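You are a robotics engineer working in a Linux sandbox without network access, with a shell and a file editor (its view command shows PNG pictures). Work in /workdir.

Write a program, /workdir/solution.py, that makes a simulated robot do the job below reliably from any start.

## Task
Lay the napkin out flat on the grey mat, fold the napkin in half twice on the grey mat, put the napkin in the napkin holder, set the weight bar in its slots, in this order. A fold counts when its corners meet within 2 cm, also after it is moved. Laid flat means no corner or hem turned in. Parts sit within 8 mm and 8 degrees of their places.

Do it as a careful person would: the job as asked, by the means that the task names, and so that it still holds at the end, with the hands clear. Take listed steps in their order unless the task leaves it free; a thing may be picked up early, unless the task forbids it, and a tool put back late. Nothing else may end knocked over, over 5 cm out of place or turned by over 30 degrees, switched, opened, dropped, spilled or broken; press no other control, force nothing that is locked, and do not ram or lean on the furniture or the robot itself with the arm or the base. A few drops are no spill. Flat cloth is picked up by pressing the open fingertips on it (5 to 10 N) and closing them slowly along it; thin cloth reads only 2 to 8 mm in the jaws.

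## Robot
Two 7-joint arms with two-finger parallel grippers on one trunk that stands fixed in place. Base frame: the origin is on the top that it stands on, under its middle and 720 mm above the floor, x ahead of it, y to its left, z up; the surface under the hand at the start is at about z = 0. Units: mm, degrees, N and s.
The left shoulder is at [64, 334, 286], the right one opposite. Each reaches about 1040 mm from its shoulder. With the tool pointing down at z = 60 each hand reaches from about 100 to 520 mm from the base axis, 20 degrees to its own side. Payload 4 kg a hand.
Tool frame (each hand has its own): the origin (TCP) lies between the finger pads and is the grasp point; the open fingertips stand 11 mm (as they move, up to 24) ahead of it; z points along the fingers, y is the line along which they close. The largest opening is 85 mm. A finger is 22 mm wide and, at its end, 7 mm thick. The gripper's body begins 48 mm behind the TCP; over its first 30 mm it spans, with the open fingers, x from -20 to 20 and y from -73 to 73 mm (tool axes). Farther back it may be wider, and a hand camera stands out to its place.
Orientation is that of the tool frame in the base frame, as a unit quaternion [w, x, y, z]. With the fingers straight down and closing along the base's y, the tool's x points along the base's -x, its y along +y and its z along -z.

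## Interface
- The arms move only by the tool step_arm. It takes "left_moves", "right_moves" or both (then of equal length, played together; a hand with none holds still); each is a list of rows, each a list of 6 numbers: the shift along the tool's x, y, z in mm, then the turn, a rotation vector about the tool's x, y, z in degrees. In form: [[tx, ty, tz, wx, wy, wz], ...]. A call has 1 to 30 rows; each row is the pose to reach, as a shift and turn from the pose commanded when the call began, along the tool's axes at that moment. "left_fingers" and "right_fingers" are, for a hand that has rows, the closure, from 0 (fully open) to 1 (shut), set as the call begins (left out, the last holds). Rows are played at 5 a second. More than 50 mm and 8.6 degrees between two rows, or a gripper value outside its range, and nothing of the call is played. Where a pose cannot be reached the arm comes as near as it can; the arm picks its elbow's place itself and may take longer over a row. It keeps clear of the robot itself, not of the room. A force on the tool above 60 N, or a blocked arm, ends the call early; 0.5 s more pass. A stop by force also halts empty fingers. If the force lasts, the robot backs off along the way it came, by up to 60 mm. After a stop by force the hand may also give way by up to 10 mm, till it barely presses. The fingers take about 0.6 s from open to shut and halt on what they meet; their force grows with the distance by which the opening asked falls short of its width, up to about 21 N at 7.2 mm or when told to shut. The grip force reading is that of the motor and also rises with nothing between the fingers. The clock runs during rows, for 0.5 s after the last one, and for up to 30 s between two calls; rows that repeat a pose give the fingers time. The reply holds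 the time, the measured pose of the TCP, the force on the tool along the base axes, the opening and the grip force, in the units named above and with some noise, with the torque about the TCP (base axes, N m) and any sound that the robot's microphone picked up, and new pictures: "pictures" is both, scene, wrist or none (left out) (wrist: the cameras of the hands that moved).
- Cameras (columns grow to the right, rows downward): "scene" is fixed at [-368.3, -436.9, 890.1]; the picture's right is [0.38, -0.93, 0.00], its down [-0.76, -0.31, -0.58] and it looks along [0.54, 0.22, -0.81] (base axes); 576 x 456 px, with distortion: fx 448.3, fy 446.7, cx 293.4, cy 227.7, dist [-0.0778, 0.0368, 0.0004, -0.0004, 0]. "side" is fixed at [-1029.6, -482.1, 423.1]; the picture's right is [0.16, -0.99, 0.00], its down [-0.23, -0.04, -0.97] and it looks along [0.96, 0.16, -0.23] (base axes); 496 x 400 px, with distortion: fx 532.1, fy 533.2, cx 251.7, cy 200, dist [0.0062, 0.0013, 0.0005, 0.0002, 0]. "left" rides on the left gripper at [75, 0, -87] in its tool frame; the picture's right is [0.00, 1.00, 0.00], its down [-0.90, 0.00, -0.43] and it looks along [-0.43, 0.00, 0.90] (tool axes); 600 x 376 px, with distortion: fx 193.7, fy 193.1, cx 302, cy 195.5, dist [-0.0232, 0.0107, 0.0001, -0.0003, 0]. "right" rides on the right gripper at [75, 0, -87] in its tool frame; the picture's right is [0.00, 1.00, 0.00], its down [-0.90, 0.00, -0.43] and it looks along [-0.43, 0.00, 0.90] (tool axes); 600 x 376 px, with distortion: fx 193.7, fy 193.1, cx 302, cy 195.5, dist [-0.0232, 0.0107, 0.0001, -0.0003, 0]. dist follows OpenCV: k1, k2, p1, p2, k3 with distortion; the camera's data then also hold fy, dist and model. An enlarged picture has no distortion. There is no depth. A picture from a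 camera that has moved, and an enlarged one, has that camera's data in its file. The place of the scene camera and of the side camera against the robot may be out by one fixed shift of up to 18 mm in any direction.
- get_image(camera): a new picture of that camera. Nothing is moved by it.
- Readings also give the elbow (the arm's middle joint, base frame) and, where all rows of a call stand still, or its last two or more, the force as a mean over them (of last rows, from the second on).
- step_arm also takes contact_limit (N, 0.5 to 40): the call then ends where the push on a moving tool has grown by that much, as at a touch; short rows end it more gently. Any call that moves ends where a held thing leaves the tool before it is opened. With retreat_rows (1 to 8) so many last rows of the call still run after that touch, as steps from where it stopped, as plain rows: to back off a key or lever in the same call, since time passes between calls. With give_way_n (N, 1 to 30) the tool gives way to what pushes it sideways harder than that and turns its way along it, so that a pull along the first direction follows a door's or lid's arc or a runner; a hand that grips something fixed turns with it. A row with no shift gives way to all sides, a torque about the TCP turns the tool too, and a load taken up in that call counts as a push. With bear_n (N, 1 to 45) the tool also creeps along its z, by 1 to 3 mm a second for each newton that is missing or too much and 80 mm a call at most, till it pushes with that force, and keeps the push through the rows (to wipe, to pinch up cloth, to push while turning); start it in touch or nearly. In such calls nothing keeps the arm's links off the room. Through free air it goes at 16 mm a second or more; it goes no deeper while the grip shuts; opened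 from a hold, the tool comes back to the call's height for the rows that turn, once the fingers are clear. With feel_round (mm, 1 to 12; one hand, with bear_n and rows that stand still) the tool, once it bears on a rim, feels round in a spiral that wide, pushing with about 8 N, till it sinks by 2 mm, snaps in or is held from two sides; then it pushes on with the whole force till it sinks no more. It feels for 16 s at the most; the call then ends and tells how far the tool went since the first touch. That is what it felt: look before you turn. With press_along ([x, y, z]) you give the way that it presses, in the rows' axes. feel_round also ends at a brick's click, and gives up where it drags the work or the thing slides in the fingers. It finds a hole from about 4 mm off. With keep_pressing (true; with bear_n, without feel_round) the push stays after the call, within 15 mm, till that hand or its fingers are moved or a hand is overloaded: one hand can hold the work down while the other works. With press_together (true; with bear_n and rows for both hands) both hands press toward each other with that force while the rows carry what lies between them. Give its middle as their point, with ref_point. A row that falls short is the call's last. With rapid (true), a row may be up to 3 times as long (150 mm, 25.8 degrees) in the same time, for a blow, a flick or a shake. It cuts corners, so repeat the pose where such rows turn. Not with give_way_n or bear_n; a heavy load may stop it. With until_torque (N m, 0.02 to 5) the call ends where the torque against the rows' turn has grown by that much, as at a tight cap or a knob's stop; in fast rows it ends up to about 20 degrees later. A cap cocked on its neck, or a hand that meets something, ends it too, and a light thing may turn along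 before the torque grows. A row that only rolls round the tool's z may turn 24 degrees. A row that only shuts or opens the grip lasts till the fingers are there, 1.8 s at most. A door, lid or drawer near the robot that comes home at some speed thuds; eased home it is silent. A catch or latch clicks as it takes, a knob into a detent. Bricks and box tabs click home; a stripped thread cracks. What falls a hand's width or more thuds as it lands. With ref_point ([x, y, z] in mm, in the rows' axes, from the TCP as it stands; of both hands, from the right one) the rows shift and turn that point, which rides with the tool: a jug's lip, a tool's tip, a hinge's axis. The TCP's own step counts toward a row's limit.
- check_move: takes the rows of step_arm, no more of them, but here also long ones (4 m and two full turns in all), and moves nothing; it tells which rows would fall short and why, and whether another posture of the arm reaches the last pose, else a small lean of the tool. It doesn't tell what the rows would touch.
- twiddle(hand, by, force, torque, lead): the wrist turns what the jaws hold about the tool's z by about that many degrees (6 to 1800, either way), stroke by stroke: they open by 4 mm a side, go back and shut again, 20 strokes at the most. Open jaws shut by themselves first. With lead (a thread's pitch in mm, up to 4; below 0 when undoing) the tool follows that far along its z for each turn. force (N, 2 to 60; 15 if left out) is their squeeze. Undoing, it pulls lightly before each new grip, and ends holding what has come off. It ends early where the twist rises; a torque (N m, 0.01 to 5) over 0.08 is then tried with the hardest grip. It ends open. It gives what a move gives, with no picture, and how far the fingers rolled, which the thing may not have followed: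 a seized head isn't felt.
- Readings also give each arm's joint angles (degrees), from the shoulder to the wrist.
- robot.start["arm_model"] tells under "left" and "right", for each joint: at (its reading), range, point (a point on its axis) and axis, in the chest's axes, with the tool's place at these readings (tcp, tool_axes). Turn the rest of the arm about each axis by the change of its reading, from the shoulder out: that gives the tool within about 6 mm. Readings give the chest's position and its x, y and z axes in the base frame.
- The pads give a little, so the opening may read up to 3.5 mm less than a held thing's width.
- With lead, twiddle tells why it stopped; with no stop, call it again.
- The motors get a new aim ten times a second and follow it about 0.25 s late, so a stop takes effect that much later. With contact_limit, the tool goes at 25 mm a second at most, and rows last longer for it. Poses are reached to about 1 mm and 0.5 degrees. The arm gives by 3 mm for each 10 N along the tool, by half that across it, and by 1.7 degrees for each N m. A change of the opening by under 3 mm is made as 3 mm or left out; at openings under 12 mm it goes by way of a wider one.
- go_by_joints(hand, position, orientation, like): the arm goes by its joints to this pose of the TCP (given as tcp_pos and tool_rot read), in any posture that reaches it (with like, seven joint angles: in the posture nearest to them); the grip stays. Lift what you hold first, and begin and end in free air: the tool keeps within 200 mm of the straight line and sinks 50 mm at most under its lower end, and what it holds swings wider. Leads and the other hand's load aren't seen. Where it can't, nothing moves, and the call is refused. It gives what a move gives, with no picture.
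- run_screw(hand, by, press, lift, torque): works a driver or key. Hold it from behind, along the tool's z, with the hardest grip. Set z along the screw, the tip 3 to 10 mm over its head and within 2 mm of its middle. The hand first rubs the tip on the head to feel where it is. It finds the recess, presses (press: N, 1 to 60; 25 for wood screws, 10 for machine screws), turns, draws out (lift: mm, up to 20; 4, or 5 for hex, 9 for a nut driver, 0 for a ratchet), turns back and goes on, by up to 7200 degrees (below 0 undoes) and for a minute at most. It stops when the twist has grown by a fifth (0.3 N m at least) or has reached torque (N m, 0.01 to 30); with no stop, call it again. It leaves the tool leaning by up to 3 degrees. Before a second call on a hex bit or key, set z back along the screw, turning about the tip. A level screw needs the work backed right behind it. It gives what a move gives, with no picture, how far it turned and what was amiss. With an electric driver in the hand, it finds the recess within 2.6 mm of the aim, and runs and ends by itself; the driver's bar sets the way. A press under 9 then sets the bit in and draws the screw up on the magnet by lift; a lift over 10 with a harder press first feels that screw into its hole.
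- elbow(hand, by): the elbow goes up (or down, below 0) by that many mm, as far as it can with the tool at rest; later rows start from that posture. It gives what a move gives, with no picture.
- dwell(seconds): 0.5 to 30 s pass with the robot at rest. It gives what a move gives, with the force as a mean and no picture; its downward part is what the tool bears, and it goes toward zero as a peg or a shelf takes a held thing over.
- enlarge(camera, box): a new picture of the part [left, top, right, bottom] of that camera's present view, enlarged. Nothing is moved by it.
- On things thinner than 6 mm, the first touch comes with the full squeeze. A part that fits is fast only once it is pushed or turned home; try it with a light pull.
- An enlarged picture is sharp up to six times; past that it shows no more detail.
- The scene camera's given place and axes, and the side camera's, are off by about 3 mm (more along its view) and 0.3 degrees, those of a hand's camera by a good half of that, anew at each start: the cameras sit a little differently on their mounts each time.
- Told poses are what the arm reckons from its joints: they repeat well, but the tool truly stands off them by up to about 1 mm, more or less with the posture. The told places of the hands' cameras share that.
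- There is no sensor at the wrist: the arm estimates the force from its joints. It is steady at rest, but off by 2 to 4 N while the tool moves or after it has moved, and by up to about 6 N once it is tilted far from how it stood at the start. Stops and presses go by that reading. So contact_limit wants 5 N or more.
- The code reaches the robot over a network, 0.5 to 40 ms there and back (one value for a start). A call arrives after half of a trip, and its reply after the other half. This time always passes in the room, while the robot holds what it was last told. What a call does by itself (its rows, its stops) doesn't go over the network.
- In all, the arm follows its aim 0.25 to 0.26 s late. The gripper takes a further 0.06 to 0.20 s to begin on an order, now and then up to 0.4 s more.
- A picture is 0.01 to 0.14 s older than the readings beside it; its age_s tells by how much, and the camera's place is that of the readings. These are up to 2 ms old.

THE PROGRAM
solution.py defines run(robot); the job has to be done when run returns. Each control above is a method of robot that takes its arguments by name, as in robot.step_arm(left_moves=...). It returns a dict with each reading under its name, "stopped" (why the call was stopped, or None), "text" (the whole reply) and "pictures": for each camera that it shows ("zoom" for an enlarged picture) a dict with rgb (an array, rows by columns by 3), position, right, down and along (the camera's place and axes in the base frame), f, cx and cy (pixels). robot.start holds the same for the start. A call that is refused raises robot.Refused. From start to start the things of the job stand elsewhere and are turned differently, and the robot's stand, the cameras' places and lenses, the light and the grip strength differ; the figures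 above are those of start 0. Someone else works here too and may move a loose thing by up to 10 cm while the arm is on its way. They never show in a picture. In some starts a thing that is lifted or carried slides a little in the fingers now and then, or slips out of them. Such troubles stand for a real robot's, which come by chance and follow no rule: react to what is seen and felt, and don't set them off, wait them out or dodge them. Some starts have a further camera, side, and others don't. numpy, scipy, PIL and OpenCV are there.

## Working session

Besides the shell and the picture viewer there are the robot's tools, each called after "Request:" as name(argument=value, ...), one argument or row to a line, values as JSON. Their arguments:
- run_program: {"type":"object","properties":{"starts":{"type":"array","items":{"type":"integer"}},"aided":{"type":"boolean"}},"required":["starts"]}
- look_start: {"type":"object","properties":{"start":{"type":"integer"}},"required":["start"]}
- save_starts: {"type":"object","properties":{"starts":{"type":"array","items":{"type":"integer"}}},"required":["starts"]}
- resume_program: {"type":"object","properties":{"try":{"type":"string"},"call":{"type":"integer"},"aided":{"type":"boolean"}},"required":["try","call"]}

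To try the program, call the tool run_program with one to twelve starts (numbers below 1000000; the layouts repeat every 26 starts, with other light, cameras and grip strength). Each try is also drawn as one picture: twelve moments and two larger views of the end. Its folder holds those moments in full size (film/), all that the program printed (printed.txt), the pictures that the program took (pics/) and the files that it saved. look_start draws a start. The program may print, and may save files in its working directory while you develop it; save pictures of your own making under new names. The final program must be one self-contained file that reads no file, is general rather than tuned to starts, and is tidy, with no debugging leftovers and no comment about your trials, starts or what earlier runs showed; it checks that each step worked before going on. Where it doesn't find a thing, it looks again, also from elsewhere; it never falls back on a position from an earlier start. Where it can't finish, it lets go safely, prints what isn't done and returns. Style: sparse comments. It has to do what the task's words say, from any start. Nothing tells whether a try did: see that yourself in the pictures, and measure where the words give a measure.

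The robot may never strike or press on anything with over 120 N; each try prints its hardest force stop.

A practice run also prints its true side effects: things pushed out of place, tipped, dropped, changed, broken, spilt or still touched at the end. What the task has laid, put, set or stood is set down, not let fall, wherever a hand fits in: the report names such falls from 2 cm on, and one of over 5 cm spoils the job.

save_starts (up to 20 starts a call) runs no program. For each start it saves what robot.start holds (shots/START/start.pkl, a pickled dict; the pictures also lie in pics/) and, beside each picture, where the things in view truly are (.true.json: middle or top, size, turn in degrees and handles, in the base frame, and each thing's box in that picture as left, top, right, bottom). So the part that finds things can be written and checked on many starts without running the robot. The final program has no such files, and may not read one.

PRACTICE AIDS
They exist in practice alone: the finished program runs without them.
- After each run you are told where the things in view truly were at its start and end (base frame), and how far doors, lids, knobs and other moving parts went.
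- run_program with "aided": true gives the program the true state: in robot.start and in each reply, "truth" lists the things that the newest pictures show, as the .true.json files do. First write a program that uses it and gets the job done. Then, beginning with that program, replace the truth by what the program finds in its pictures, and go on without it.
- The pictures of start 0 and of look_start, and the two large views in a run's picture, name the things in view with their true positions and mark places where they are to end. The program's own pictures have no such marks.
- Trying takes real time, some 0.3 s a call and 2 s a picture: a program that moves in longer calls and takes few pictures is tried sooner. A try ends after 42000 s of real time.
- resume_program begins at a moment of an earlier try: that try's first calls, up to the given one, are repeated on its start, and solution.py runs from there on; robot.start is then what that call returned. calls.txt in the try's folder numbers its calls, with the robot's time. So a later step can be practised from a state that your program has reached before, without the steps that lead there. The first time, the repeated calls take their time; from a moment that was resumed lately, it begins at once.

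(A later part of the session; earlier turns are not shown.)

```bash
cd /workdir && cat w/dev.py; echo ------; cat w/e18.py; echo ------; cat w/par.txt; cat w/sm.py; cat callat.sh; cat w/mont.py; ls runs | tail -30; df -h . | tail -1; nproc
```

```text
import sys, time, pickle
T0 = time.time(); LOG = open('log.txt', 'w'); NPIC = [0]
def log(*a): print(*a, file=LOG, flush=True)
def nap(r):
    for t in r.get('truth') or []:
        if t['name'] == 'napkin': return dict(t, own_corners=[t['own_corners'][i] for i in ORDER])
ORDER = [0, 1, 2, 3]
def brief(r, tag=''):
    s = '%-16s t%.1f r%.0f ' % (tag, r['time'], time.time() - T0)
    for h in HANDS:
        w, x, y, z = r[h + '_tool_rot']; R = Rotation.from_quat([x, y, z, w]).as_matrix()
        s += '%s%s F%s w%.1f ' % (h[0], np.round(np.array(r[h + '_tcp_pos']) + 24 * R[:, 2]).astype(int).tolist(), np.round(r[h + '_wrist_force']).astype(int).tolist(), r[h + '_grip_width'])
    s = s.replace(', ', ',')
    if ELB: s += 'E%s%s ' % tuple(str(np.round(r[h + '_elbow']).astype(int).tolist()).replace(' ', '') for h in HANDS)
    t = nap(r)
    if t: s += '| %s %s %s' % (str(np.array(t['own_corners']).astype(int).tolist()).replace(' ', ''), t['lies_open'], t['top_z'])
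    if r.get('stopped'): s += ' STOP ' + r['stopped'][14:110]
    log(s)
_step = Arms.step
def step(self, rows, opening=None, **o):
    f = sys._getframe(1)
    while f.f_code.co_name in ('move', 'stay', 'shift', 'step', 'glide', 'carry'): f = f.f_back
    try: ok = _step(self, rows, opening, **o)
    finally: brief(self.now, '%s:%d' % (f.f_code.co_name[:11], len(next(iter(rows.values())))))
    if 'short' in self.now['text'] and not self.now['stopped']: log('    TEXT', [l for l in self.now['text'].split('\n') if 'short' in l][0][:200])
    if opening in (24, 32, 40) and f.f_code.co_name == 'pinch': JAM[0] += 1
    if f.f_code.co_name == 'pinch' and PT: log('    TEXT', self.now['text'].replace('\n', ' | ')[:PT])
    return ok
JAM = [0]; NSTEP = [0]
PT = 0; ELB = False
Arms.step = step
def save(name, rgb):
    NPIC[0] += 1
    cv2.imwrite('s%02d_%s.png' % (NPIC[0], name), np.ascontiguousarray(np.clip(rgb, 0, 255).astype(np.uint8)[..., ::-1]))
def draw(P, c=None, marks=()):
    im = np.clip(P.rgb, 0, 255).astype(np.uint8).copy()
    px = lambda p: tuple(int(round(v)) for v in ((np.array(p[:2]) - P.low) / P.cell)[::-1])
    if c is not None:
        for p in c.outline: im[px(p)[::-1]] = (0, 255, 0)
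        for i, p in enumerate(c.corners): cv2.circle(im, px(p), 3 + i, (0, 0, 255), 1)
    for p in marks: cv2.drawMarker(im, px(p), (255, 255, 0), 0, 8)
    return im[::-1, ::-1]
_survey = Job.survey
def survey(self, *a, **k):
    c = _survey(self, *a, **k)
    if c is not None:
        log('   SEEN area %.3f' % (c.area / SIDE ** 2), 'flat' if c.flat() else 'no', 'dep %.1f' % min(c.depth(p) for p in c.square), 'corners', c.corners.round().astype(int).tolist(), 'len', c.lengths.round().tolist(), 'sides', c.sides.round().tolist(), 'square', c.square.round().astype(int).tolist())
    verdict(self)
    save('survey', draw(self.plan, c))
    return c
Job.survey = survey
_CAMS = {}
def snap(job, name, cam, P=None, half=None):
    r = job.robot
    if P is None: return save(name, r.get_image(camera=cam)['pictures'][cam]['rgb'])
    if cam in HANDS or cam not in _CAMS:
        try: _CAMS[cam] = r.get_image(camera=cam)['pictures'][cam]
        except Exception: return
    c = _CAMS[cam]
    u, v = project(c, np.array(P, float)); s = half * c['f'] / np.linalg.norm(np.array(P) - c['position'])
    H, W = c['rgb'].shape[:2]; k = H / W
    save(name, r.enlarge(camera=cam, box=[int(max(0, u - s)), int(max(0, v - s * k)), int(min(W, u + s)), int(min(H, v + s * k))])['pictures']['zoom']['rgb'])
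_corner = Plan.corner
def corner(self, mask, guess, outward, *a, **k):
    r = _corner(self, mask, guess, outward, *a, **k)
    log('   CORNER', np.round(guess), None if r is None else (r[0].round(1).tolist(), round(heading(r[1])), round(heading(r[2]))))
    im = draw(self, None, [] if r is None else [r[0]]).copy(); e = (mask & ~(cv2.erode(mask.astype(np.uint8), disc(1)) > 0))[::-1, ::-1]; im[e] = (0, 255, 0)
    c = (np.array(im.shape[:2]) - (np.array(guess) - self.low) / self.cell).astype(int); h = int(90 / self.cell)
    save('corner', im[max(0, c[0] - h):c[0] + h, max(0, c[1] - h):c[1] + h])
    return r
Plan.corner = corner
_locate = locate
def locate(picture, shape, z, low, high, yaws):
    r = _locate(picture, shape, z, low, high, yaws)
    name = [k for k in ('MAT', 'HOLDER', 'BAR', 'KNOB', 'FALLEN_BAR') if globals()[k] is shape][0]
    log('   LOCATE %s z%.0f score %.2f %s %.2f' % (name, z, r[0], r[1].round(1), r[2]))
    return r
PICS_LOCATE = False
_nih = Job.napkin_in_holder
def nih(self):
    c = _nih(self); t = nap(self.hands.now)
    log('   TRAY middle', c.centre.round(1), 'turn %.1f' % heading(c.far), 'len', c.lengths.round().tolist(), 'sides', c.sides.round().tolist(), 'area %.3f' % (c.area / SIDE ** 2), 'truth', t and t['centre'])
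    verdict(self); save('tray', draw(self.plan, c)); return c
Job.napkin_in_holder = nih
def variant():
    n = int(open('/workdir/w/variant.txt').read()); open('/workdir/w/variant.txt', 'w').write(str(n + 1)); log('VARIANT', n); return n
def tips(job, name, hand='right'):
    save(name, job.robot.enlarge(camera=hand, box=[252, 190, 352, 253])['pictures']['zoom']['rgb'])
_fs = Plan.first_stripe
def fs_(self, p, way):
    r = _fs(self, p, way); log('   STRIPE from', np.round(p), r and round(r, 1)); return r
Plan.first_stripe = fs_
_edge = Plan.edge
def edge_(self, mask, p, way, half=6.0):
    r = _edge(self, mask, p, way, half); log('   EDGE', np.round(p), round(heading(way)), r.round(1)); return r
Plan.edge = edge_
def C(h): return np.array(nap(h.now)['own_corners'])[:, :2].astype(float)

def verdict(job):
    t = nap(job.hands.now)
    if not t: return
    c = np.array(t['own_corners'], float); d = lambda i, j: np.linalg.norm(c[i] - c[j])
    log('   TRUE folds', job.folds, 'open', t['lies_open'], 'top', t['top_z'], 'mid', t['centre'], 'd03 %.0f d12 %.0f' % (d(0, 3), d(1, 2)), 'spread %.1f' % max(d(i, j) for i, j in combinations(range(4), 2)), str(c.astype(int).tolist()).replace(' ', ''))
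_lg = Job.let_go
def lg_(self):
    log('   LETGO', sys.exc_info()[1]); snap(self, 'letgo', 'scene'); return _lg(self)
Job.let_go = lg_
def shear(h):
    c = C(h); d = lambda i, j: np.linalg.norm(c[i] - c[j])
    log('   SHEAR %.1f' % ((d(0, 2) - d(1, 3)) / 2 ** .5), 'sides', [round(d(i, (i + 1) % 4)) for i in range(4)])

def zoom(job, hand, P, half):
    c = job.hands.now['pictures'][hand]
    uv = project(c, [at(np.array(P[:2]) + [i * half, j * half], 2) for i in (1, -1) for j in (1, -1)])
    lo, hi = np.clip(uv.min(0), 0, [600, 376]).astype(int), np.clip(uv.max(0), 0, [600, 376]).astype(int)
    return job.robot.enlarge(camera=hand, box=[*map(int, lo), *map(int, hi)])['pictures']['zoom']
def check_hems(self, edge, corners):
    self.hands.hover(edge.goals(corners, -15, {'left': 5, 'right': 50}), OPENING, 110)
    for h in HANDS:
        p = corners[h] - 15 * edge.out - 35 * edge.sides[h]
        save(h, draw(Plan(zoom(self, h, p, 60), p - 55, p + 55, 2.5, 0.35)))
    log('   HEMS', {h: corners[h].round(1).tolist() for h in HANDS}, C(self.hands).tolist())
_skew = Job.skew
def skew_(self):
    shear(self.hands); _skew(self); shear(self.hands)
Job.skew = skew_
def rel(h, tag=''):
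    t = nap(h.now); c = np.array(t['own_corners'], float)
    log('   REL', tag, c[0].astype(int).tolist(), str((c[1:] - c[0]).astype(int).tolist()).replace(' ', ''), 'top', t['top_z'], 'spread %.1f' % max(np.linalg.norm(c[i] - c[j]) for i, j in combinations(range(4), 2)), 'mid', t['centre'])

_swing = Arms.swing
def swing_(self, hand, pose, like):
    try: _swing(self, hand, pose, like)
    finally: log('swing', hand, self.now[hand + '_joint angles'], self.now['time'])
Arms.swing = swing_
_srv = Job.survey
def verdict(job, _v=verdict):
    if not nap(job.hands.now) and job.robot.start.get('truth'): job.hands.stay(['left'], pictures='wrist')
    _v(job)

def note(self, tag):
    h = self.hands; h.stay(HANDS, pictures='wrist'); t = nap(h.now)
    if t:
        c = np.array(t['own_corners'], float); f = lambda v: str(np.round(v).astype(int).tolist()).replace(' ', '')
        log('  S %-8s' % tag, 'c1-tip', f(c[1] - h.tip('right')), 'c2-c1', f(c[2] - c[1]), 'c1-c0', f(c[1] - c[0]), 'c3-c0', f(c[3] - c[0]), 'c1-left', f(c[1] - h.tip('left')), 'w', h.width('left'), h.width('right'))
    save('tips', self.robot.enlarge(camera='right', box=[152, 120, 452, 308])['pictures']['zoom']['rgb'] if tag not in ('over', 'placed') else h.now['pictures']['right']['rgb'][40:340, 60:540])
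Job.note = note

_ff = Job.first_fold
def ff_(self):
    self.hands.stay(['left'], pictures='wrist') if self.robot.start.get('truth') and not nap(self.hands.now) else 0
    if nap(self.hands.now):
        c = C(self.hands); ORDER[:] = [ORDER[np.argmin(np.linalg.norm(c - p, axis=1))] for p in self.cloth.square]
        log('   ORDER', ORDER); shear(self.hands)
    _ff(self)
Job.first_fold = ff_
def check_hems(self, edge, corners): pass
def note(self, tag):
    if tag not in NOTES or not self.robot.start.get('truth'): return
    h = self.hands; h.stay(HANDS, pictures='wrist'); t = nap(h.now)
    if t:
        c = np.array(t['own_corners'], float); f = lambda v: str(np.round(v).astype(int).tolist()).replace(' ', '')
        log('  S %-8s' % tag, 'c1-tip', f(c[1] - h.tip('right')), 'c2-c1', f(c[2] - c[1]), 'c1-c0', f(c[1] - c[0]), 'c3-c0', f(c[3] - c[0]), 'w', h.width('left'), h.width('right'), 'c0', f(c[0]))
    for hand in NOTE_HANDS: save(tag + hand[0], h.now['pictures'][hand]['rgb'][70:340, 120:480])
    if tag in ZOOM: save(tag + 'z', self.robot.enlarge(camera='left', box=[222, 160, 382, 280])['pictures']['zoom']['rgb'])
ZOOM = ()
NOTE_HANDS = ('left',)
NOTES = ('held', 'around')
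Job.note = note

_oc = Job.outer_corner
def oc_(self, hand, edge, guess, level=1.5):
    r = _oc(self, hand, edge, guess, level); P = self.hands.plan(hand, guess, level); t = nap(self.hands.now)
    c = [p for p in t['own_corners'] if np.linalg.norm(np.array(p[:2]) - r) < 50] if t else []
    log('  S corner seen', r.round(1), 'true', str(np.array(c).astype(int).tolist()).replace(' ', ''))
    m = P.cloth(); im = draw(P, None, [r]).copy(); im[(m & ~(cv2.erode(m.astype(np.uint8), disc(1)) > 0))[::-1, ::-1]] = (0, 255, 0)
    im[~P.clear[::-1, ::-1]] //= 2
    for p in c: cv2.circle(im, tuple(int(v) for v in (np.array(im.shape[:2]) - 1 - (np.array(p[:2]) - P.low) / P.cell)[::-1]), 2, (0, 0, 255), -1)
    save('oc', im[50:-50, 50:-50])
    return r
Job.outer_corner = oc_

_uc = Job.upper_corner
def uc_(self, plan, corner, along, across, side):
    r = _uc(self, plan, corner, along, across, side); t = nap(self.hands.now)
    i = 1 if self.folds == 2 else (3 if side == 'left' else 2)
    c = np.array(t['own_corners'][i][:2]) if t else np.zeros(2)
    log('  U f%d %s' % (self.folds + self.stowed, side[0]), 'est-guess', None if r is None else (r - corner).round().astype(int).tolist(), 'err', None if r is None else (r - c).round().astype(int).tolist(), 'stripe', self.stripes.get(side))
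    im = draw(plan, None, [] if r is None else [r]).copy(); px = lambda p: (np.array(im.shape[:2]) - 1 - (np.array(p[:2]) - plan.low) / plan.cell).astype(int)
    cv2.circle(im, tuple(int(v) for v in px(c)[::-1]), 2, (0, 0, 255), -1)
    k = px(corner + 22 * (along + across)); h = int(55 / plan.cell)
    save('up', im[max(0, k[0] - h):k[0] + h, max(0, k[1] - h):k[1] + h])
    return r
Job.upper_corner = uc_
_sb = Job.set_bar
def sb_(self):
    _sb(self); self.hands.stay(['right'], pictures='wrist')
    for t in self.hands.now.get('truth') or []:
        if t['name'] == 'weight bar': log('  X BAR', self.done, str(t['centre']).replace(' ', ''), t['yaw'], t['tilt'])
        if t['name'] == 'napkin holder' and 'centre' in t: log('  X hold', str((np.array(t['centre'][:2]) - self.holder[0]).round(1).tolist()).replace(' ', ''))
Job.set_bar = sb_

_so = Job.shake_out
def so_(self):
    log('  X', 'far' if self.from_far else 'near'); _so(self)
Job.shake_out = so_
_do = Job.draw_out
def do_(self):
    log('  X draw'); _do(self)
Job.draw_out = do_
_note = Job.note
def note(self, tag):
    if tag != 'trail': return _note(self, tag)
    t = nap(self.hands.now); P = self.hands.plan('right', self.hands.tip('right')[:2] + [80, 0], 5.0, 130); m = largest(P.cloth())
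    log('  X trail', t and str((np.array(t['centre'][:2]) - self.holder[0]).round().astype(int).tolist()).replace(' ', '')); save('trail', draw(P))
Job.note = note

_pinch = Hands.pinch
def pinch(self, goals, opening, level=0.0):
    self.press(goals, opening, level=level); pre = {h: (np.degrees(np.arcsin(self.pose(h)[1][2, 1])), np.degrees(np.arcsin(goals[h][1][2, 1])), self.force(h)[2]) for h in goals}
    self.stay(goals, 1, bear_n=8.0, opening=0)
    for h in goals: log('  P', sys._getframe(2).f_code.co_name, sys._getframe(3).f_code.co_name, h, '%.2f %.2f %.1f' % pre[h], self.width(h))
    if any(self.width(h) < FIRM for h in goals): log('  X weak', ''.join(h[0] for h in goals if self.width(h) < FIRM))
    self.settle(goals)
Hands.pinch = pinch

_drift = Job.drift
def drift_(self):
    r = _drift(self); tip, R = self.hands.pose('right'); back = -unit(R[:2, 1]); t = nap(self.hands.now)
    o = np.array(t['centre'][:2]) - tip[:2] if t else back
    log('  X drift %.1f/%.1f' % (r, heading((o @ back, o @ left_of(back)))))
    P = self.hands.plan('right', tip[:2] + 100 * back, 6.0, 150); m = largest(P.cloth()); im = draw(P).copy()
    im[(m & ~(cv2.erode(m.astype(np.uint8), disc(1)) > 0))[::-1, ::-1]] = (0, 255, 0); save('drift', im)
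    return r
Job.drift = drift_
------

def run(robot):
    job = Job(robot); job.folds = 2; job.parked = True; hands = job.hands; hands.shut = dict.fromkeys(HANDS, True)
    V = variant()
    def show(tag, pic=False):
        hands.stay(HANDS, pictures='wrist'); t = nap(hands.now)
        c = np.array(t['own_corners'], float); print(tag, str((c[1:3] - c[0]).astype(int).tolist()).replace(' ', ''), t['top_z'], end='; ')
        if pic:
            save(tag + 'r', hands.now['pictures']['right']['rgb'][60:330, 120:480]); save(tag + 'l', hands.now['pictures']['left']['rgb'][60:330, 120:480])
            snap(job, tag + 's', 'scene', (330, 10, 20), 130)
    G = dict(globals(), V=V, job=job, hands=hands, show=show)
    exec(open('/workdir/w/par.txt').read(), G)
------
tip, R = hands.pose('right'); onward = unit(-R[:2, 2]); yaw = heading(onward); base = tip[:2] + 41 * onward
lt, lR = hands.pose('left')
lo, s0, s1, lz = [(24, 0, 45, 24), (24, 8, 45, 17), (40, 15, 45, 24)][V % 3]
show('held')
hands.shift({'left': at(s0 * onward, 0), 'right': (0, 0, 7)}, opening={'left': lo, 'right': 24}); show('open', 1)
hands.move({'right': [(at(base + 4 * onward, 17), tool(yaw + 90, yaw + 180, 20))], 'left': [(at(lt[:2] + s1 * onward, lz), lR)]}, pace=15); show('swept', 1)
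hands.move({'right': [(at(base + 9 * onward, 80), tool(yaw + 90))], 'left': [(at(lt[:2] + (s1 + 5) * onward, 80), lR)]}, pace=15); show('up', 1)
hands.move({'right': [((470, -200, 170), tool(135))]})
c = job.survey(); print(c.lengths.round(), c.packet())
import sys,re,glob,json,numpy as np
f=lambda v:str(np.round(v).astype(int).tolist()).replace(' ','')
for d in sorted(glob.glob('runs/%s_start*'%sys.argv[1]),key=lambda s:int(s.split('start')[1])):
    try: L=open(d+'/log.txt').read().split('\n')
    except Exception: print(d,'no log'); continue
    out=[];tray=False; H=np.array([100,-530 if int(d.split('start')[1])%26==5 else -580])
    for l in L:
        if 'TRAY' in l: tray=True
        m=re.search(r'TRUE folds (\d).*?top ([\d.]+) mid (\[.*?\]).*spread ([\d.]+) (\[.*)',l)
        if m:
            c=np.array(json.loads(m[5]),float)
            if m[1]=='1': out.append('F1 R%s L%s'%(f((c[2]-c[1])[:2]),f((c[3]-c[0])[:2])))
            if m[1]=='2': out.append('T%.0f@%s'%(float(m[4]),f(json.loads(m[3])[:2]-H)) if tray else 'F2 s%.0f'%float(m[4]))
            if m[1]=='0': out.append(re.search(r'open ([\d.]+)',l)[1].lstrip('0'))
            tray=False
        if 'LETGO' in l: out.append('!'+l[9:50])
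        if '  X ' in l and 'X hold' not in l and 'BAR False' not in l: out.append(l[4:])
    print(d.split('start')[1]+':',' '.join(out))
# usage: callat.sh RUN REGEX : call number of the last step before the first log line that matches
cd /workdir; t=$(awk -v r="$2" '$0 ~ r {print t; exit} / t[0-9]+\.[0-9] r/ {match($0,/ t[0-9]+\.[0-9]/); t=substr($0,RSTART+2,RLENGTH-2)}' runs/$1/log.txt); grep " $t s" runs/$1/calls.txt | head -1
import sys, cv2, numpy as np, os
out, cols, files = sys.argv[1], int(sys.argv[2]), sys.argv[3:]
W = int(os.environ.get('W', 600)); H = int(os.environ.get('H', 400))
ims = []
for f in files:
    im = cv2.imread(f); s = min(W / im.shape[1], H / im.shape[0])
    im = cv2.resize(im, None, fx=s, fy=s, interpolation=cv2.INTER_AREA if s < 1 else cv2.INTER_CUBIC)
    c = np.zeros((H, W, 3), np.uint8); c[:im.shape[0], :im.shape[1]] = im[:H, :W]
    lab = os.path.basename(f)[:-4]
    if os.environ.get('D'): lab = f.split('/')[1] + ' ' + lab
    cv2.putText(c, lab, (4, 14), 0, 0.5, (0, 0, 0), 3); cv2.putText(c, lab, (4, 14), 0, 0.5, (0, 255, 255), 1)
    ims.append(c)
while len(ims) % cols: ims.append(ims[0] * 0)
cv2.imwrite(out, np.vstack([np.hstack(ims[i:i + cols]) for i in range(0, len(ims), cols)]))
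191_start155
192_start0
192_start1
192_start2
192_start3
192_start5
192_start7
193_start151
194_start139
194_start148
194_start151
194_start155
194_start5
194_start95
195_start148
195_start155
195_start5
195_start95
196_start156
196_start157
196_start158
196_start159
196_start160
196_start161
196_start162
196_start163
196_start164
196_start165
196_start166
196_start167
/dev/vda        252G  4.7G   77G   6% /
2
```

```bash
cd /workdir && cat src/b_see.py
```

```text
def project(picture, points):
    axes = np.array([picture['right'], picture['down'], picture['along']], float)
    q = (np.asarray(points, float) - picture['position']) @ axes.T
    x, y = (q[..., i] / np.maximum(q[..., 2], 1e-3) for i in (0, 1))
    if picture.get('dist') is not None:
        k1, k2, p1, p2, k3 = picture['dist']
        r2 = np.minimum(x * x + y * y, 6.0)
        k = 1 + r2 * (k1 + r2 * (k2 + r2 * k3))
        x, y = (x * k + 2 * p1 * x * y + p2 * (r2 + 2 * x * x), y * k + p1 * (r2 + 2 * y * y) + 2 * p2 * x * y)
    return np.stack([picture['cx'] + picture['f'] * x, picture['cy'] + picture.get('fy', picture['f']) * y], -1)


def disc(radius):
    return cv2.getStructuringElement(cv2.MORPH_ELLIPSE, (2 * int(radius) + 1,) * 2)


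def opened(mask, radius):
    return cv2.morphologyEx(mask.astype(np.uint8), cv2.MORPH_OPEN, disc(radius)) > 0


def closed(mask, radius):
    return cv2.morphologyEx(mask.astype(np.uint8), cv2.MORPH_CLOSE, disc(radius)) > 0


def grown(mask, radius):
    return cv2.dilate(mask.astype(np.uint8), disc(radius)) > 0


def largest(mask):
    count, labels, stats, _ = cv2.connectedComponentsWithStats(mask.astype(np.uint8))
    return labels == 1 + np.argmax(stats[1:, cv2.CC_STAT_AREA]) if count > 1 else mask


class Plan:
    """A picture redrawn as seen from straight above, on a level plane; rows run along x, columns along y."""

    def __init__(self, picture, low, high, z=0.0, cell=1.5, fingers=False):
        self.low, self.cell = np.array(low, float), cell
        x, y = np.meshgrid(np.arange(low[0], high[0], cell), np.arange(low[1], high[1], cell), indexing='ij')
        self.xy = np.stack([x, y], -1)
        uv = project(picture, np.stack([x, y, np.full_like(x, z)], -1)).astype(np.float32)
        height, width = picture['rgb'].shape[:2]
        self.seen = self.clear = (uv > 1).all(-1) & (uv < [width - 2, height - 2]).all(-1)
        if fingers:
            u, v = (uv - [picture['cx'], picture['cy']]).transpose(2, 0, 1) / picture['f']
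            self.clear = self.seen & ((v < 0.05) | (np.abs(u) > 0.6 + v))
        self.rgb = cv2.remap(np.asarray(picture['rgb'], np.float32), uv[..., 0], uv[..., 1], cv2.INTER_LINEAR,
                             borderMode=cv2.BORDER_REPLICATE) + 4

    def outline(self, mask):
        contours, _ = cv2.findContours(mask.astype(np.uint8), cv2.RETR_EXTERNAL, cv2.CHAIN_APPROX_NONE)
        return max(contours, key=len)[:, 0, ::-1] * self.cell + self.low

    def wood(self):
        """About one on the wooden top, about zero on everything grey, black or red."""
        yellow = cv2.GaussianBlur(self.rgb[..., 1] - self.rgb[..., 2], (0, 0), 0.7)
        low, high = np.percentile(yellow[self.seen], (15, 92))
        return np.clip((yellow - low) / max(high - low, 10), 0, 0.8) / 0.8

    def moved(self, values, by):
        shift = np.float32([[1, 0, by[1] / self.cell], [0, 1, by[0] / self.cell]])
        return cv2.warpAffine(values, shift, values.shape[1::-1], borderMode=cv2.BORDER_REPLICATE)

    def corner(self, mask, guess, outward, reach=45.0):
        """The mask's corner near a guess and the directions of its two hems, the clockwise one first."""
        contours, _ = cv2.findContours(mask.astype(np.uint8), cv2.RETR_EXTERNAL, cv2.CHAIN_APPROX_NONE)
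        cells = np.concatenate([np.zeros((0, 2), int)] + [c[:, 0, ::-1] for c in contours if len(c) > 80])
        points = cells[~grown(~self.clear, 5 / self.cell)[tuple(cells.T)]] * self.cell + self.low
        near = points[np.linalg.norm(points - guess, axis=1) < reach]
        if len(near) < 20:
            return None
        tip = near[np.argmax(near @ outward)]
        away = np.linalg.norm(points - tip, axis=1)
        lines = []
        for side in (1, -1):
            hem = points[(away > 7) & (away < 36) & (side * (points - tip) @ left_of(outward) > 0)]
            if len(hem) < 10:
                return None
            line = cv2.fitLine(hem.astype(np.float32), cv2.DIST_HUBER, 1.0, 0.01, 0.01)[:, 0].astype(float)
            lines.append((line[2:], line[:2] * np.sign(line[:2] @ (line[2:] - tip))))
        (a, u), (b, v) = lines
        if abs(u @ v) > 0.6:
            return None
        crossing = a + np.linalg.solve(np.array([u, -v]).T, b - a)[0] * u
        return (crossing if np.linalg.norm(crossing - tip) < 8 else tip), u, v

    def edge(self, mask, p, way, half=6.0):
        """The point at which a line from p leaves the mask for good."""
        offsets = self.xy[mask] - p
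        along = offsets[np.abs(offsets @ left_of(way)) < half] @ way
        if len(along) < 30:
            raise Failed('the napkin is not where it was expected')
        return p + way * np.sort(along)[-int(half / self.cell)]

    def stripes(self):
        return opened(self.cloth() & ~self.red(), 1.5 / self.cell)

    def first_stripe(self, p, way):
        """How far from p the middle of the first stripe lies that crosses a line, or None."""
        offsets = self.xy[self.stripes()] - p
        along = offsets[(np.abs(offsets @ left_of(way)) < 8) & (offsets @ way > 22) & (offsets @ way < 75)] @ way
        if len(along) * self.cell ** 2 < 50:
            return None
        return np.median(along[along < np.percentile(along, 5) + 10])

    def top_corner(self, guess, along, across, stripe):
        """The uppermost layer's corner, told by where its first stripe ends; both directions point inward."""
        lengths, widths = np.arange(50, -35, -1.0), np.arange(-24, 24.1, 0.5)
        cells = (guess + lengths[:, None, None] * along + (stripe + widths[:, None]) * across - self.low) / self.cell
        i, j = cells.astype(np.float32).transpose(2, 0, 1)
        rows = cv2.remap(self.stripes().astype(np.uint8), j, i, cv2.INTER_NEAREST) > 0
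        if not rows[0].any():
            return None
        track = [min(widths[rows[0]], key=abs)]
        for row in rows:
            near = widths[row & (np.abs(widths - track[-1]) < 8)]
            if len(near) < 6:
                break
            track.append(near.mean())
            if len(track) > 9 and abs(track[-1] - track[-5]) > 2.8:
                del track[-2:]
                break
        return guess + lengths[len(track) - 2] * along + track[-4] * across if len(track) > 8 else None

    def even(self, mask):
        """Whether the stripes run the same way all over the cloth."""
        slope = np.stack(np.gradient(cv2.GaussianBlur(np.log(self.rgb[..., 1]), (0, 0), 1.5 / self.cell)), -1)
        depth = cv2.distanceTransform(mask.astype(np.uint8), cv2.DIST_L2, 5) * self.cell
        slope *= (depth > 16)[..., None]
        ways = np.linalg.eigh(np.einsum('ijk,ijl->kl', slope, slope))[1]
        along, across = (cv2.blur((slope @ way) ** 2, (int(60 / self.cell),) * 2) for way in ways.T)
        return (along < 0.7 * across)[depth > 36].all()

    def red(self):
        r, g, b = np.log(cv2.GaussianBlur(self.rgb, (0, 0), 0.7)).transpose(2, 0, 1)
        return (r + b - 2 * g > 0.26) & (r - g > 0.3) & (r > np.log(35)) & self.seen

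    def cloth(self):
        """The red cloth together with its light stripes."""
        red = opened(self.red(), 1)
        if not red.any():
            return red
        r, g, b = cv2.GaussianBlur(self.rgb, (0, 0), 0.7).transpose(2, 0, 1).copy()
        spread = 6 / self.cell
        shade = cv2.GaussianBlur(r * red, (0, 0), spread) / (cv2.GaussianBlur(red.astype(np.float32), (0, 0), spread) + 1e-6)
        stripes = b > 1.2 * cv2.morphologyEx(b, cv2.MORPH_OPEN, disc(10 / self.cell))
        stripes &= grown(red, 10 / self.cell) & self.seen & (r > 0.88 * shade)
        inner = stripes & closed(red, 6 / self.cell)
        stripes &= g / b < 1.07 * np.median((g / b)[inner if inner.any() else red])
        return opened(closed(red | stripes, 4.5 / self.cell), 4.5 / self.cell)

    def pile(self):
        """The folded cloth together with the light hems of its lower layers."""
        red, light = largest(closed(self.red(), 6 / self.cell)), self.rgb[..., 1]
        stripes = light[red & self.stripes()]
        hems = grown(red, 9 / self.cell) & (light > 0.8 * np.median(stripes if len(stripes) else np.inf))
        return largest(opened(closed(red | hems, 3 / self.cell), 4 / self.cell))


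class Box:
    """A rectangle that stands out by being wooden, or by not being so."""

    def __init__(self, length, width, wooden=False):
        self.half, self.wooden = np.array([length, width]) / 2, wooden
        self.size = np.linalg.norm(self.half)

    def scores(self, plan, yaws):
        values = (plan.wood() if self.wooden else 1 - plan.wood()).astype(np.float32)
        half = int((self.size + 10) / plan.cell)
        grid = np.stack(np.mgrid[-half:half + 1, -half:half + 1], -1) * plan.cell
        for yaw in yaws:
            inside = (self.half - np.abs(grid @ np.array([direction(yaw), direction(yaw + 90)]).T)).min(-1)
            shape = np.clip(inside / plan.cell + 0.5, 0, 1).astype(np.float32)
            kernel = shape - cv2.GaussianBlur(shape, (0, 0), 5 / plan.cell)
            yield cv2.filter2D(values, -1, kernel / (kernel * shape).sum())


class Bar:
    """A light shaft with a crosspiece at each end or, fallen over, with the knob on its left.
    Each part differs in colour from both of its flanks."""
    size = 128.0

    def __init__(self, fallen=False):
        self.fallen = fallen
        self.height, self.period = (19, 360) if fallen else (10, 180)

    def scores(self, plan, yaws):
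        light = (plan.rgb[..., 1] > 0.33 * np.percentile(plan.rgb[plan.seen][:, 1], 75)) & plan.seen & ~plan.red()
        colour = cv2.GaussianBlur(np.log(plan.rgb + 20), (0, 0), 1.2 / plan.cell)
        colour = 3 * colour - 2 * colour.mean(-1, keepdims=True)

        def line(flank):
            a, b = (colour - plan.moved(colour, side * flank) for side in (1, -1))
            a, b, between = (np.sqrt(np.einsum('ijk,ijk->ij', c, c)) for c in (a, b, a - b))
            return np.tanh(1.5 * np.maximum(a + b - between, 0)) * light
        for yaw in yaws:
            u, v = direction(yaw), direction(yaw + 90)
            shaft, cross = line((5 + 2 * plan.cell) * v), line(((12 if self.fallen else 3.3) + 2 * plan.cell) * u)
            shaft = sum(plan.moved(shaft, t * u) for t in (-18, -6, 6, 18)) / 4
            places = ((0, -15), (0, -23)) if self.fallen else product((124.7, -124.7), (10, -10))
            parts = [plan.moved(shaft, t * u) for t in (-96, -48, 48, 96)]
            parts += [plan.moved(cross, t * u + s * v) for t, s in places]
            yield np.exp(np.log(np.array(parts) + 0.02).mean(0))


MAT, HOLDER, KNOB, BAR, FALLEN_BAR = Box(460, 520), Box(235, 235), Box(22, 22, wooden=True), Bar(), Bar(fallen=True)


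def locate(picture, shape, z, low, high, yaws):
    """Score, place and heading of a shape whose middle lies between two points; found roughly and then finely."""
    scores = []
    for cell in (2.0, 0.8):
        plan = Plan(picture, np.subtract(low, shape.size + 20), np.add(high, shape.size + 20), z, cell)
        where = ((plan.xy >= low) & (plan.xy <= high)).all(-1)
        table = np.array([score[where] for score in shape.scores(plan, yaws)])
        turn, index = np.unravel_index(np.argmax(table), table.shape)
        scores.append(float(table[turn, index]))
        place, yaw = plan.xy[where][index], float(yaws[turn])
        low, high, yaws = place - 5, place + 5, yaw + np.arange(-2, 2.1, 0.25)
    return scores[0], place, yaw


def between_posts(picture, centre, yaw):
    """The holder's middle, told by the posts that flank its slots and stand out dark beside the rim."""
    plan = Plan(picture, centre - 140, centre + 140, POSTS, 0.5)
    ahead, aside = ((plan.xy - centre) @ direction(yaw + turn) for turn in (0, 90))
    shifts = []
    for side in (1, -1):
        band = (np.abs(ahead) < 40) & (np.abs(aside - side * 114) < 3)
        light = plan.rgb[band][:, 0]
        shifts.append(ahead[band][light <= np.percentile(light, (10, 90)).mean()].mean())
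    return centre + np.clip(np.mean(shifts), -5, 5) * direction(yaw)


def polygon_area(points):
    x, y = points[..., 0], points[..., 1]
    return (x * np.roll(y, -1, -1) - y * np.roll(x, -1, -1)).sum(-1) / 2


class Cloth:
    """The napkin's outline. Corners go near-left, near-right, far-right, far-left; side i starts at corner i."""

    def __init__(self, plan, mask):
        if mask.sum() * plan.cell ** 2 < 2000:
            raise Unclear('the napkin was not found')
        self.outline, self.even = plan.outline(mask), plan.even(mask)
        if polygon_area(self.outline) < 0:
            self.outline = self.outline[::-1]
        self.area = polygon_area(self.outline)
        self.contour = self.outline.astype(np.float32)
        hull = cv2.approxPolyDP(cv2.convexHull(self.contour), 2.0, True)[:, 0].astype(float)
        if len(hull) < 4:
            hull = cv2.convexHull(self.contour)[:, 0].astype(float)
        fours = hull[np.array(list(combinations(range(len(hull)), 4)))]
        four = fours[np.argmax(np.abs(polygon_area(fours)))]
        if polygon_area(four) < 0:
            four = four[::-1]
        sides = np.array([unit(v) for v in np.roll(four, -1, 0) - four])
        self.corners = np.roll(four, -np.argmax(np.roll(sides[:, 1], 2) - sides[:, 1]), 0)
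        self.lengths = np.linalg.norm(np.roll(self.corners, -1, 0) - self.corners, axis=1)
        self.centre = self.corners.mean(0)
        self.square = np.array([self.sharp_corner(i) for i in range(4)])
        self.sides = np.linalg.norm(np.roll(self.square, -1, 0) - self.square, axis=1)
        near_left, near_right, far_right, far_left = self.square
        self.far = unit(far_left + far_right - near_left - near_right - left_of(far_left + near_left - far_right - near_right))

    def measures(self, width, depth, slack, fill):
        """Whether it is a rectangle of about that size."""
        diagonals = np.linalg.norm(self.corners[:2] - self.corners[2:], axis=1)
        return (np.all(np.abs(self.lengths - [width, depth] * 2) < slack) and np.ptp(diagonals) < 2 * slack
                and self.area > fill * width * depth)

    def flat(self):
        """Whether it lies open, with no corner or hem turned in."""
        return (self.even and self.measures(SIDE, SIDE, 24, 0.935) and self.sides.min() > SIDE - 20
                and all(self.depth(p) > -10 for p in self.square))

    def strip(self):
        return self.even and self.measures(SIDE, SIDE / 2, 24, 0.88) and np.all(np.abs(self.sides[1::2] - 181) < 14)

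    def packet(self):
        return self.even and self.measures(SIDE / 2, SIDE / 2, 35, 0.82)

    def ends(self, far):
        """The left and the right end of the far or the near side, at least a hand's width apart."""
        left, right = self.corners[[3, 2] if far else [0, 1]]
        if left[1] - right[1] < 150:
            out = self.outline[:, 0] * (1 if far else -1)
            tip = self.outline[np.argmax(out)]
            other = self.outline[np.argmax(out + 10 * np.minimum(np.abs(self.outline[:, 1] - tip[1]), 180))]
            right, left = sorted((tip, other), key=lambda p: p[1])
        return {'left': left, 'right': right}

    def side_points(self, i):
        a, b = (np.argmin(np.linalg.norm(self.outline - self.corners[k % 4], axis=1)) for k in (i, i + 1))
        return np.roll(self.outline, -a, 0)[:(b - a) % len(self.outline) + 1]

    def sharp_corner(self, i):
        """Where the two hems that meet at a corner cross."""
        lines = []
        for side in (i - 1, i):
            points = self.side_points(side)
            away = np.linalg.norm(points - self.corners[i], axis=1)
            points = points[(away > 10) & (away < 60)].astype(np.float32)
            if len(points) < 5:
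                return self.corners[i]
            lines.append(cv2.fitLine(points, cv2.DIST_HUBER, 1.5, 0.01, 0.01)[:, 0].astype(float))
        a, b = lines
        t = np.linalg.lstsq(np.array([a[:2], -b[:2]]).T, b[2:] - a[2:], rcond=1e-2)[0]
        crossing = a[2:] + t[0] * a[:2]
        return crossing if np.linalg.norm(crossing - self.corners[i]) < 15 else self.corners[i]

    def depth(self, p):
        """How far p lies inside the outline."""
        return cv2.pointPolygonTest(self.contour, (float(p[0]), float(p[1])), True)

    def inside(self, p, depth):
        """The first point from p toward the middle that lies so deep inside the outline."""
        way = unit(self.centre - p)
        for t in np.arange(0, np.linalg.norm(self.centre - p), 2.0):
            if self.depth(p + t * way) >= depth:
                return p + t * way
        return self.centre
```

```bash
cd /workdir && grep -n "take_short\|pinch_fold\|  S \|TRUE folds 1\|LETGO" runs/191_start145/log.txt | cut -c1-230 | head -50
```

```text
115:   TRUE folds 1 open 0.52 top 16.0 mid [316.0, -111.0, 2.0] d03 9 d12 20 spread 386.1 [[398,78,1],[404,-299,6],[419,-287,1],[397,87,2]]
116:take_short_:7    t166.6 r433 l[328,-100,120] F[0,1,0] w70.4 r[420,-400,150] F[0,1,2] w70.4 | [[398,78,1],[404,-299,6],[419,-287,1],[397,87,2]] 0.52 16.0
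117:take_short_:9    t168.9 r435 l[235,-240,76] F[0,1,0] w64.3 r[312,-355,60] F[2,-1,0] w64.3 | [[398,78,1],[404,-299,6],[419,-287,1],[397,87,2]] 0.52 16.0
119:pinch_fold:2     t170.0 r436 l[237,-262,35] F[0,0,0] w31.2 r[312,-355,60] F[2,-1,0] w64.3 | [[398,78,1],[404,-299,6],[419,-287,1],[397,87,2]] 0.52 16.0
123:  P take_short_hem second_fold left -3.00 -3.00 7.3 1.6
124:take_short_:5    t174.8 r460 l[239,-260,44] F[0,-1,-1] w1.6 r[312,-355,60] F[2,-1,0] w64.3 | [[399,70,1],[392,-308,2],[400,-301,1],[398,77,2]] 0.5 68.0
125:take_short_:3    t175.9 r464 l[239,-260,44] F[1,-1,-1] w1.6 r[269,-309,32] F[2,-1,1] w64.3 | [[399,70,1],[392,-308,2],[400,-301,1],[398,77,2]] 0.5 68.0
126:take_short_:4    t177.3 r470 l[239,-260,44] F[0,-1,-1] w1.6 r[267,-264,32] F[1,0,1] w64.3 | [[399,70,1],[389,-308,2],[399,-301,1],[398,77,2]] 0.5 67.0
127:take_short_:2    t178.2 r475 l[238,-261,28] F[0,-2,0] w1.6 r[295,-262,24] F[2,0,1] w44.4 | [[399,70,1],[386,-307,3],[399,-300,1],[398,77,2]] 0.5 47.0
128:take_short_:2    t179.3 r481 l[233,-262,13] F[0,1,0] w1.6 r[294,-269,18] F[2,0,2] w24.4 | [[399,70,1],[384,-307,2],[397,-300,1],[398,77,2]] 0.5 27.0
129:take_short_:1    t180.5 r487 l[233,-262,13] F[0,1,0] w1.6 r[295,-276,10] F[2,0,4] w2.0 | [[399,70,1],[378,-307,4],[394,-301,1],[398,77,2]] 0.5 28.0
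130:take_short_:1    t181.6 r492 l[233,-262,13] F[0,1,0] w39.6 r[295,-276,10] F[2,0,4] w2.0 | [[399,70,1],[378,-307,4],[394,-301,1],[398,77,2]] 0.51 28.0
131:take_short_:14   t184.9 r507 l[225,-209,125] F[0,-1,0] w64.8 r[295,-276,10] F[2,0,4] w2.0 | [[399,70,1],[378,-307,4],[394,-301,1],[398,77,2]] 0.51 27.0
132:take_short_:8    t187.0 r521 l[224,-209,124] F[0,-1,0] w64.8 r[294,-242,59] F[1,0,0] w1.6 | [[399,70,1],[342,-293,1],[385,-291,41],[398,77,2]] 0.47 91.0
133:take_short_:4    t188.5 r528 l[245,-247,73] F[0,1,0] w64.8 r[294,-242,59] F[0,0,0] w1.6 | [[399,70,1],[342,-293,1],[385,-291,40],[398,77,2]] 0.47 91.0
135:  S around   c1-tip [48,-51,-58] c2-c1 [43,2,39] c1-c0 [-57,-363,0] c3-c0 [-1,7,1] w 64.8 1.6 c0 [399,70,1]
136:take_short_:1    t190.5 r540 l[245,-247,73] F[0,1,0] w2.0 r[294,-242,59] F[1,0,0] w1.6 | [[399,70,1],[342,-293,1],[385,-291,40],[398,77,2]] 0.46 93.0
137:take_short_:8    t192.6 r557 l[234,-278,17] F[-3,0,1] w2.0 r[295,-277,14] F[6,2,5] w1.6 | [[399,69,1],[377,-305,6],[392,-302,1],[398,76,2]] 0.49 37.0
138:take_short_:1    t193.8 r566 l[232,-278,17] F[-5,3,0] w2.0 r[298,-274,14] F[9,-2,4] w13.6 | [[399,69,1],[379,-307,2],[394,-302,1],[397,76,2]] 0.49 37.0
139:  S corner seen [ 395.5 -301.9] true [[379,-307,2],[394,-302,1]]
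140:take_short_:8    t196.0 r583 l[236,-279,19] F[-2,0,1] w2.0 r[380,-265,13] F[2,0,1] w13.6 | [[399,69,1],[381,-306,5],[402,-290,24],[398,76,2]] 0.5 39.0
141:take_short_:1    t197.2 r593 l[236,-279,19] F[-2,0,1] w2.0 r[383,-272,9] F[3,1,1] w1.6 | [[399,69,1],[382,-306,5],[404,-291,28],[398,76,2]] 0.5 39.0
143:  S held     c1-tip [-1,-34,-4] c2-c1 [22,15,23] c1-c0 [-17,-375,4] c3-c0 [-1,7,1] w 2.0 1.6 c0 [399,69,1]
144:   LETGO the right hand holds only one layer
154:   TRUE folds 1 open 0.52 top 20.0 mid [309.0, -118.0, 2.0] d03 7 d12 15 spread 383.1 [[399,69,1],[388,-307,4],[401,-301,1],[398,76,2]]
155:take_short_:7    t217.9 r633 l[329,-100,121] F[-1,0,0] w70.4 r[421,-401,149] F[0,1,0] w70.0 | [[399,69,1],[388,-307,4],[401,-301,1],[398,76,2]] 0.52 20.0
156:take_short_:9    t220.3 r635 l[220,-244,75] F[0,1,0] w64.3 r[291,-362,59] F[3,0,1] w64.0 | [[399,69,1],[388,-307,4],[401,-301,1],[398,76,2]] 0.52 20.0
158:pinch_fold:2     t222.0 r637 l[221,-266,35] F[-1,0,0] w31.2 r[291,-362,59] F[3,0,1] w64.0 | [[399,69,1],[388,-307,4],[401,-301,1],[398,76,2]] 0.52 20.0
162:  P take_short_hem second_fold left -2.51 -3.00 6.8 1.6
163:take_short_:5    t226.5 r664 l[223,-263,44] F[0,0,-1] w1.6 r[291,-362,59] F[3,0,1] w64.0 | [[400,61,1],[375,-316,1],[381,-312,1],[398,66,2]] 0.49 71.0
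164:take_short_:3    t227.6 r671 l[224,-263,44] F[0,0,-1] w1.6 r[251,-314,33] F[3,0,2] w64.0 | [[400,61,1],[375,-316,1],[381,-312,1],[398,66,2]] 0.49 71.0
165:take_short_:4    t228.9 r679 l[224,-263,44] F[0,0,-1] w1.6 r[251,-269,33] F[3,0,0] w64.0 | [[400,61,1],[375,-316,1],[381,-312,1],[398,66,2]] 0.49 71.0
166:take_short_:2    t229.8 r686 l[220,-264,29] F[0,1,0] w1.6 r[279,-268,24] F[2,0,1] w44.0 | [[400,61,1],[376,-314,1],[383,-310,1],[398,67,2]] 0.49 51.0
167:take_short_:2    t230.8 r692 l[218,-265,12] F[0,0,0] w1.6 r[278,-275,17] F[3,-1,1] w24.0 | [[400,61,1],[375,-314,1],[382,-310,1],[398,67,2]] 0.49 28.0
168:take_short_:1    t232.0 r701 l[218,-265,12] F[0,0,0] w1.6 r[278,-283,10] F[2,0,2] w2.0 | [[400,61,1],[374,-314,1],[381,-311,1],[398,67,2]] 0.49 28.0
169:take_short_:1    t233.1 r710 l[218,-265,12] F[0,0,0] w39.6 r[278,-283,10] F[2,0,2] w2.0 | [[400,61,1],[375,-314,1],[381,-311,1],[398,67,2]] 0.5 27.0
170:take_short_:14   t237.1 r735 l[210,-213,124] F[0,0,-1] w63.6 r[278,-283,10] F[2,0,2] w2.0 | [[400,61,1],[375,-314,1],[381,-311,1],[398,67,2]] 0.5 27.0
171:take_short_:8    t239.2 r750 l[210,-212,124] F[0,0,-2] w63.6 r[279,-248,59] F[1,0,-1] w2.0 | [[400,61,1],[366,-296,42],[372,-293,38],[399,66,2]] 0.45 102.0
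172:take_short_:4    t240.7 r759 l[229,-253,74] F[-1,-2,1] w63.6 r[279,-248,59] F[1,0,-1] w2.0 | [[400,61,1],[365,-296,41],[372,-294,37],[399,66,2]] 0.45 102.0
174:  S around   c1-tip [87,-48,-18] c2-c1 [6,2,-4] c1-c0 [-35,-357,40] c3-c0 [-1,5,1] w 63.6 2.0 c0 [400,61,1]
175:take_short_:1    t242.9 r774 l[229,-253,74] F[-1,-2,1] w2.0 r[278,-248,59] F[1,0,-1] w2.0 | [[400,61,1],[365,-297,41],[371,-294,37],[399,66,2]] 0.45 99.0
176:take_short_:8    t245.1 r791 l[217,-283,17] F[-1,-3,1] w2.0 r[277,-282,13] F[2,5,3] w2.0 | [[397,57,1],[369,-316,3],[375,-312,3],[395,62,2]] 0.5 42.0
177:take_short_:1    t246.3 r800 l[215,-282,16] F[-5,3,2] w2.0 r[282,-281,14] F[6,0,2] w14.0 | [[397,57,1],[368,-317,1],[373,-314,1],[395,62,2]] 0.5 42.0
178:  S corner seen [ 373.5 -317. ] true [[368,-317,1],[373,-314,1]]
179:take_short_:7    t248.3 r812 l[219,-282,18] F[-1,1,1] w2.0 r[360,-280,13] F[3,0,1] w14.0 | [[397,57,1],[377,-302,26],[377,-300,27],[395,62,2]] 0.49 44.0
180:take_short_:1    t249.5 r820 l[219,-282,18] F[-1,1,1] w2.0 r[362,-287,9] F[2,0,2] w2.0 | [[397,57,1],[378,-305,25],[379,-304,25],[395,62,2]] 0.49 44.0
182:  S held     c1-tip [16,-18,16] c2-c1 [1,1,0] c1-c0 [-19,-362,24] c3-c0 [-2,5,1] w 2.0 2.0 c0 [397,57,1]
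185:  S corner seen [396.4  62.5] true [[396,55,1],[394,59,2]]
```

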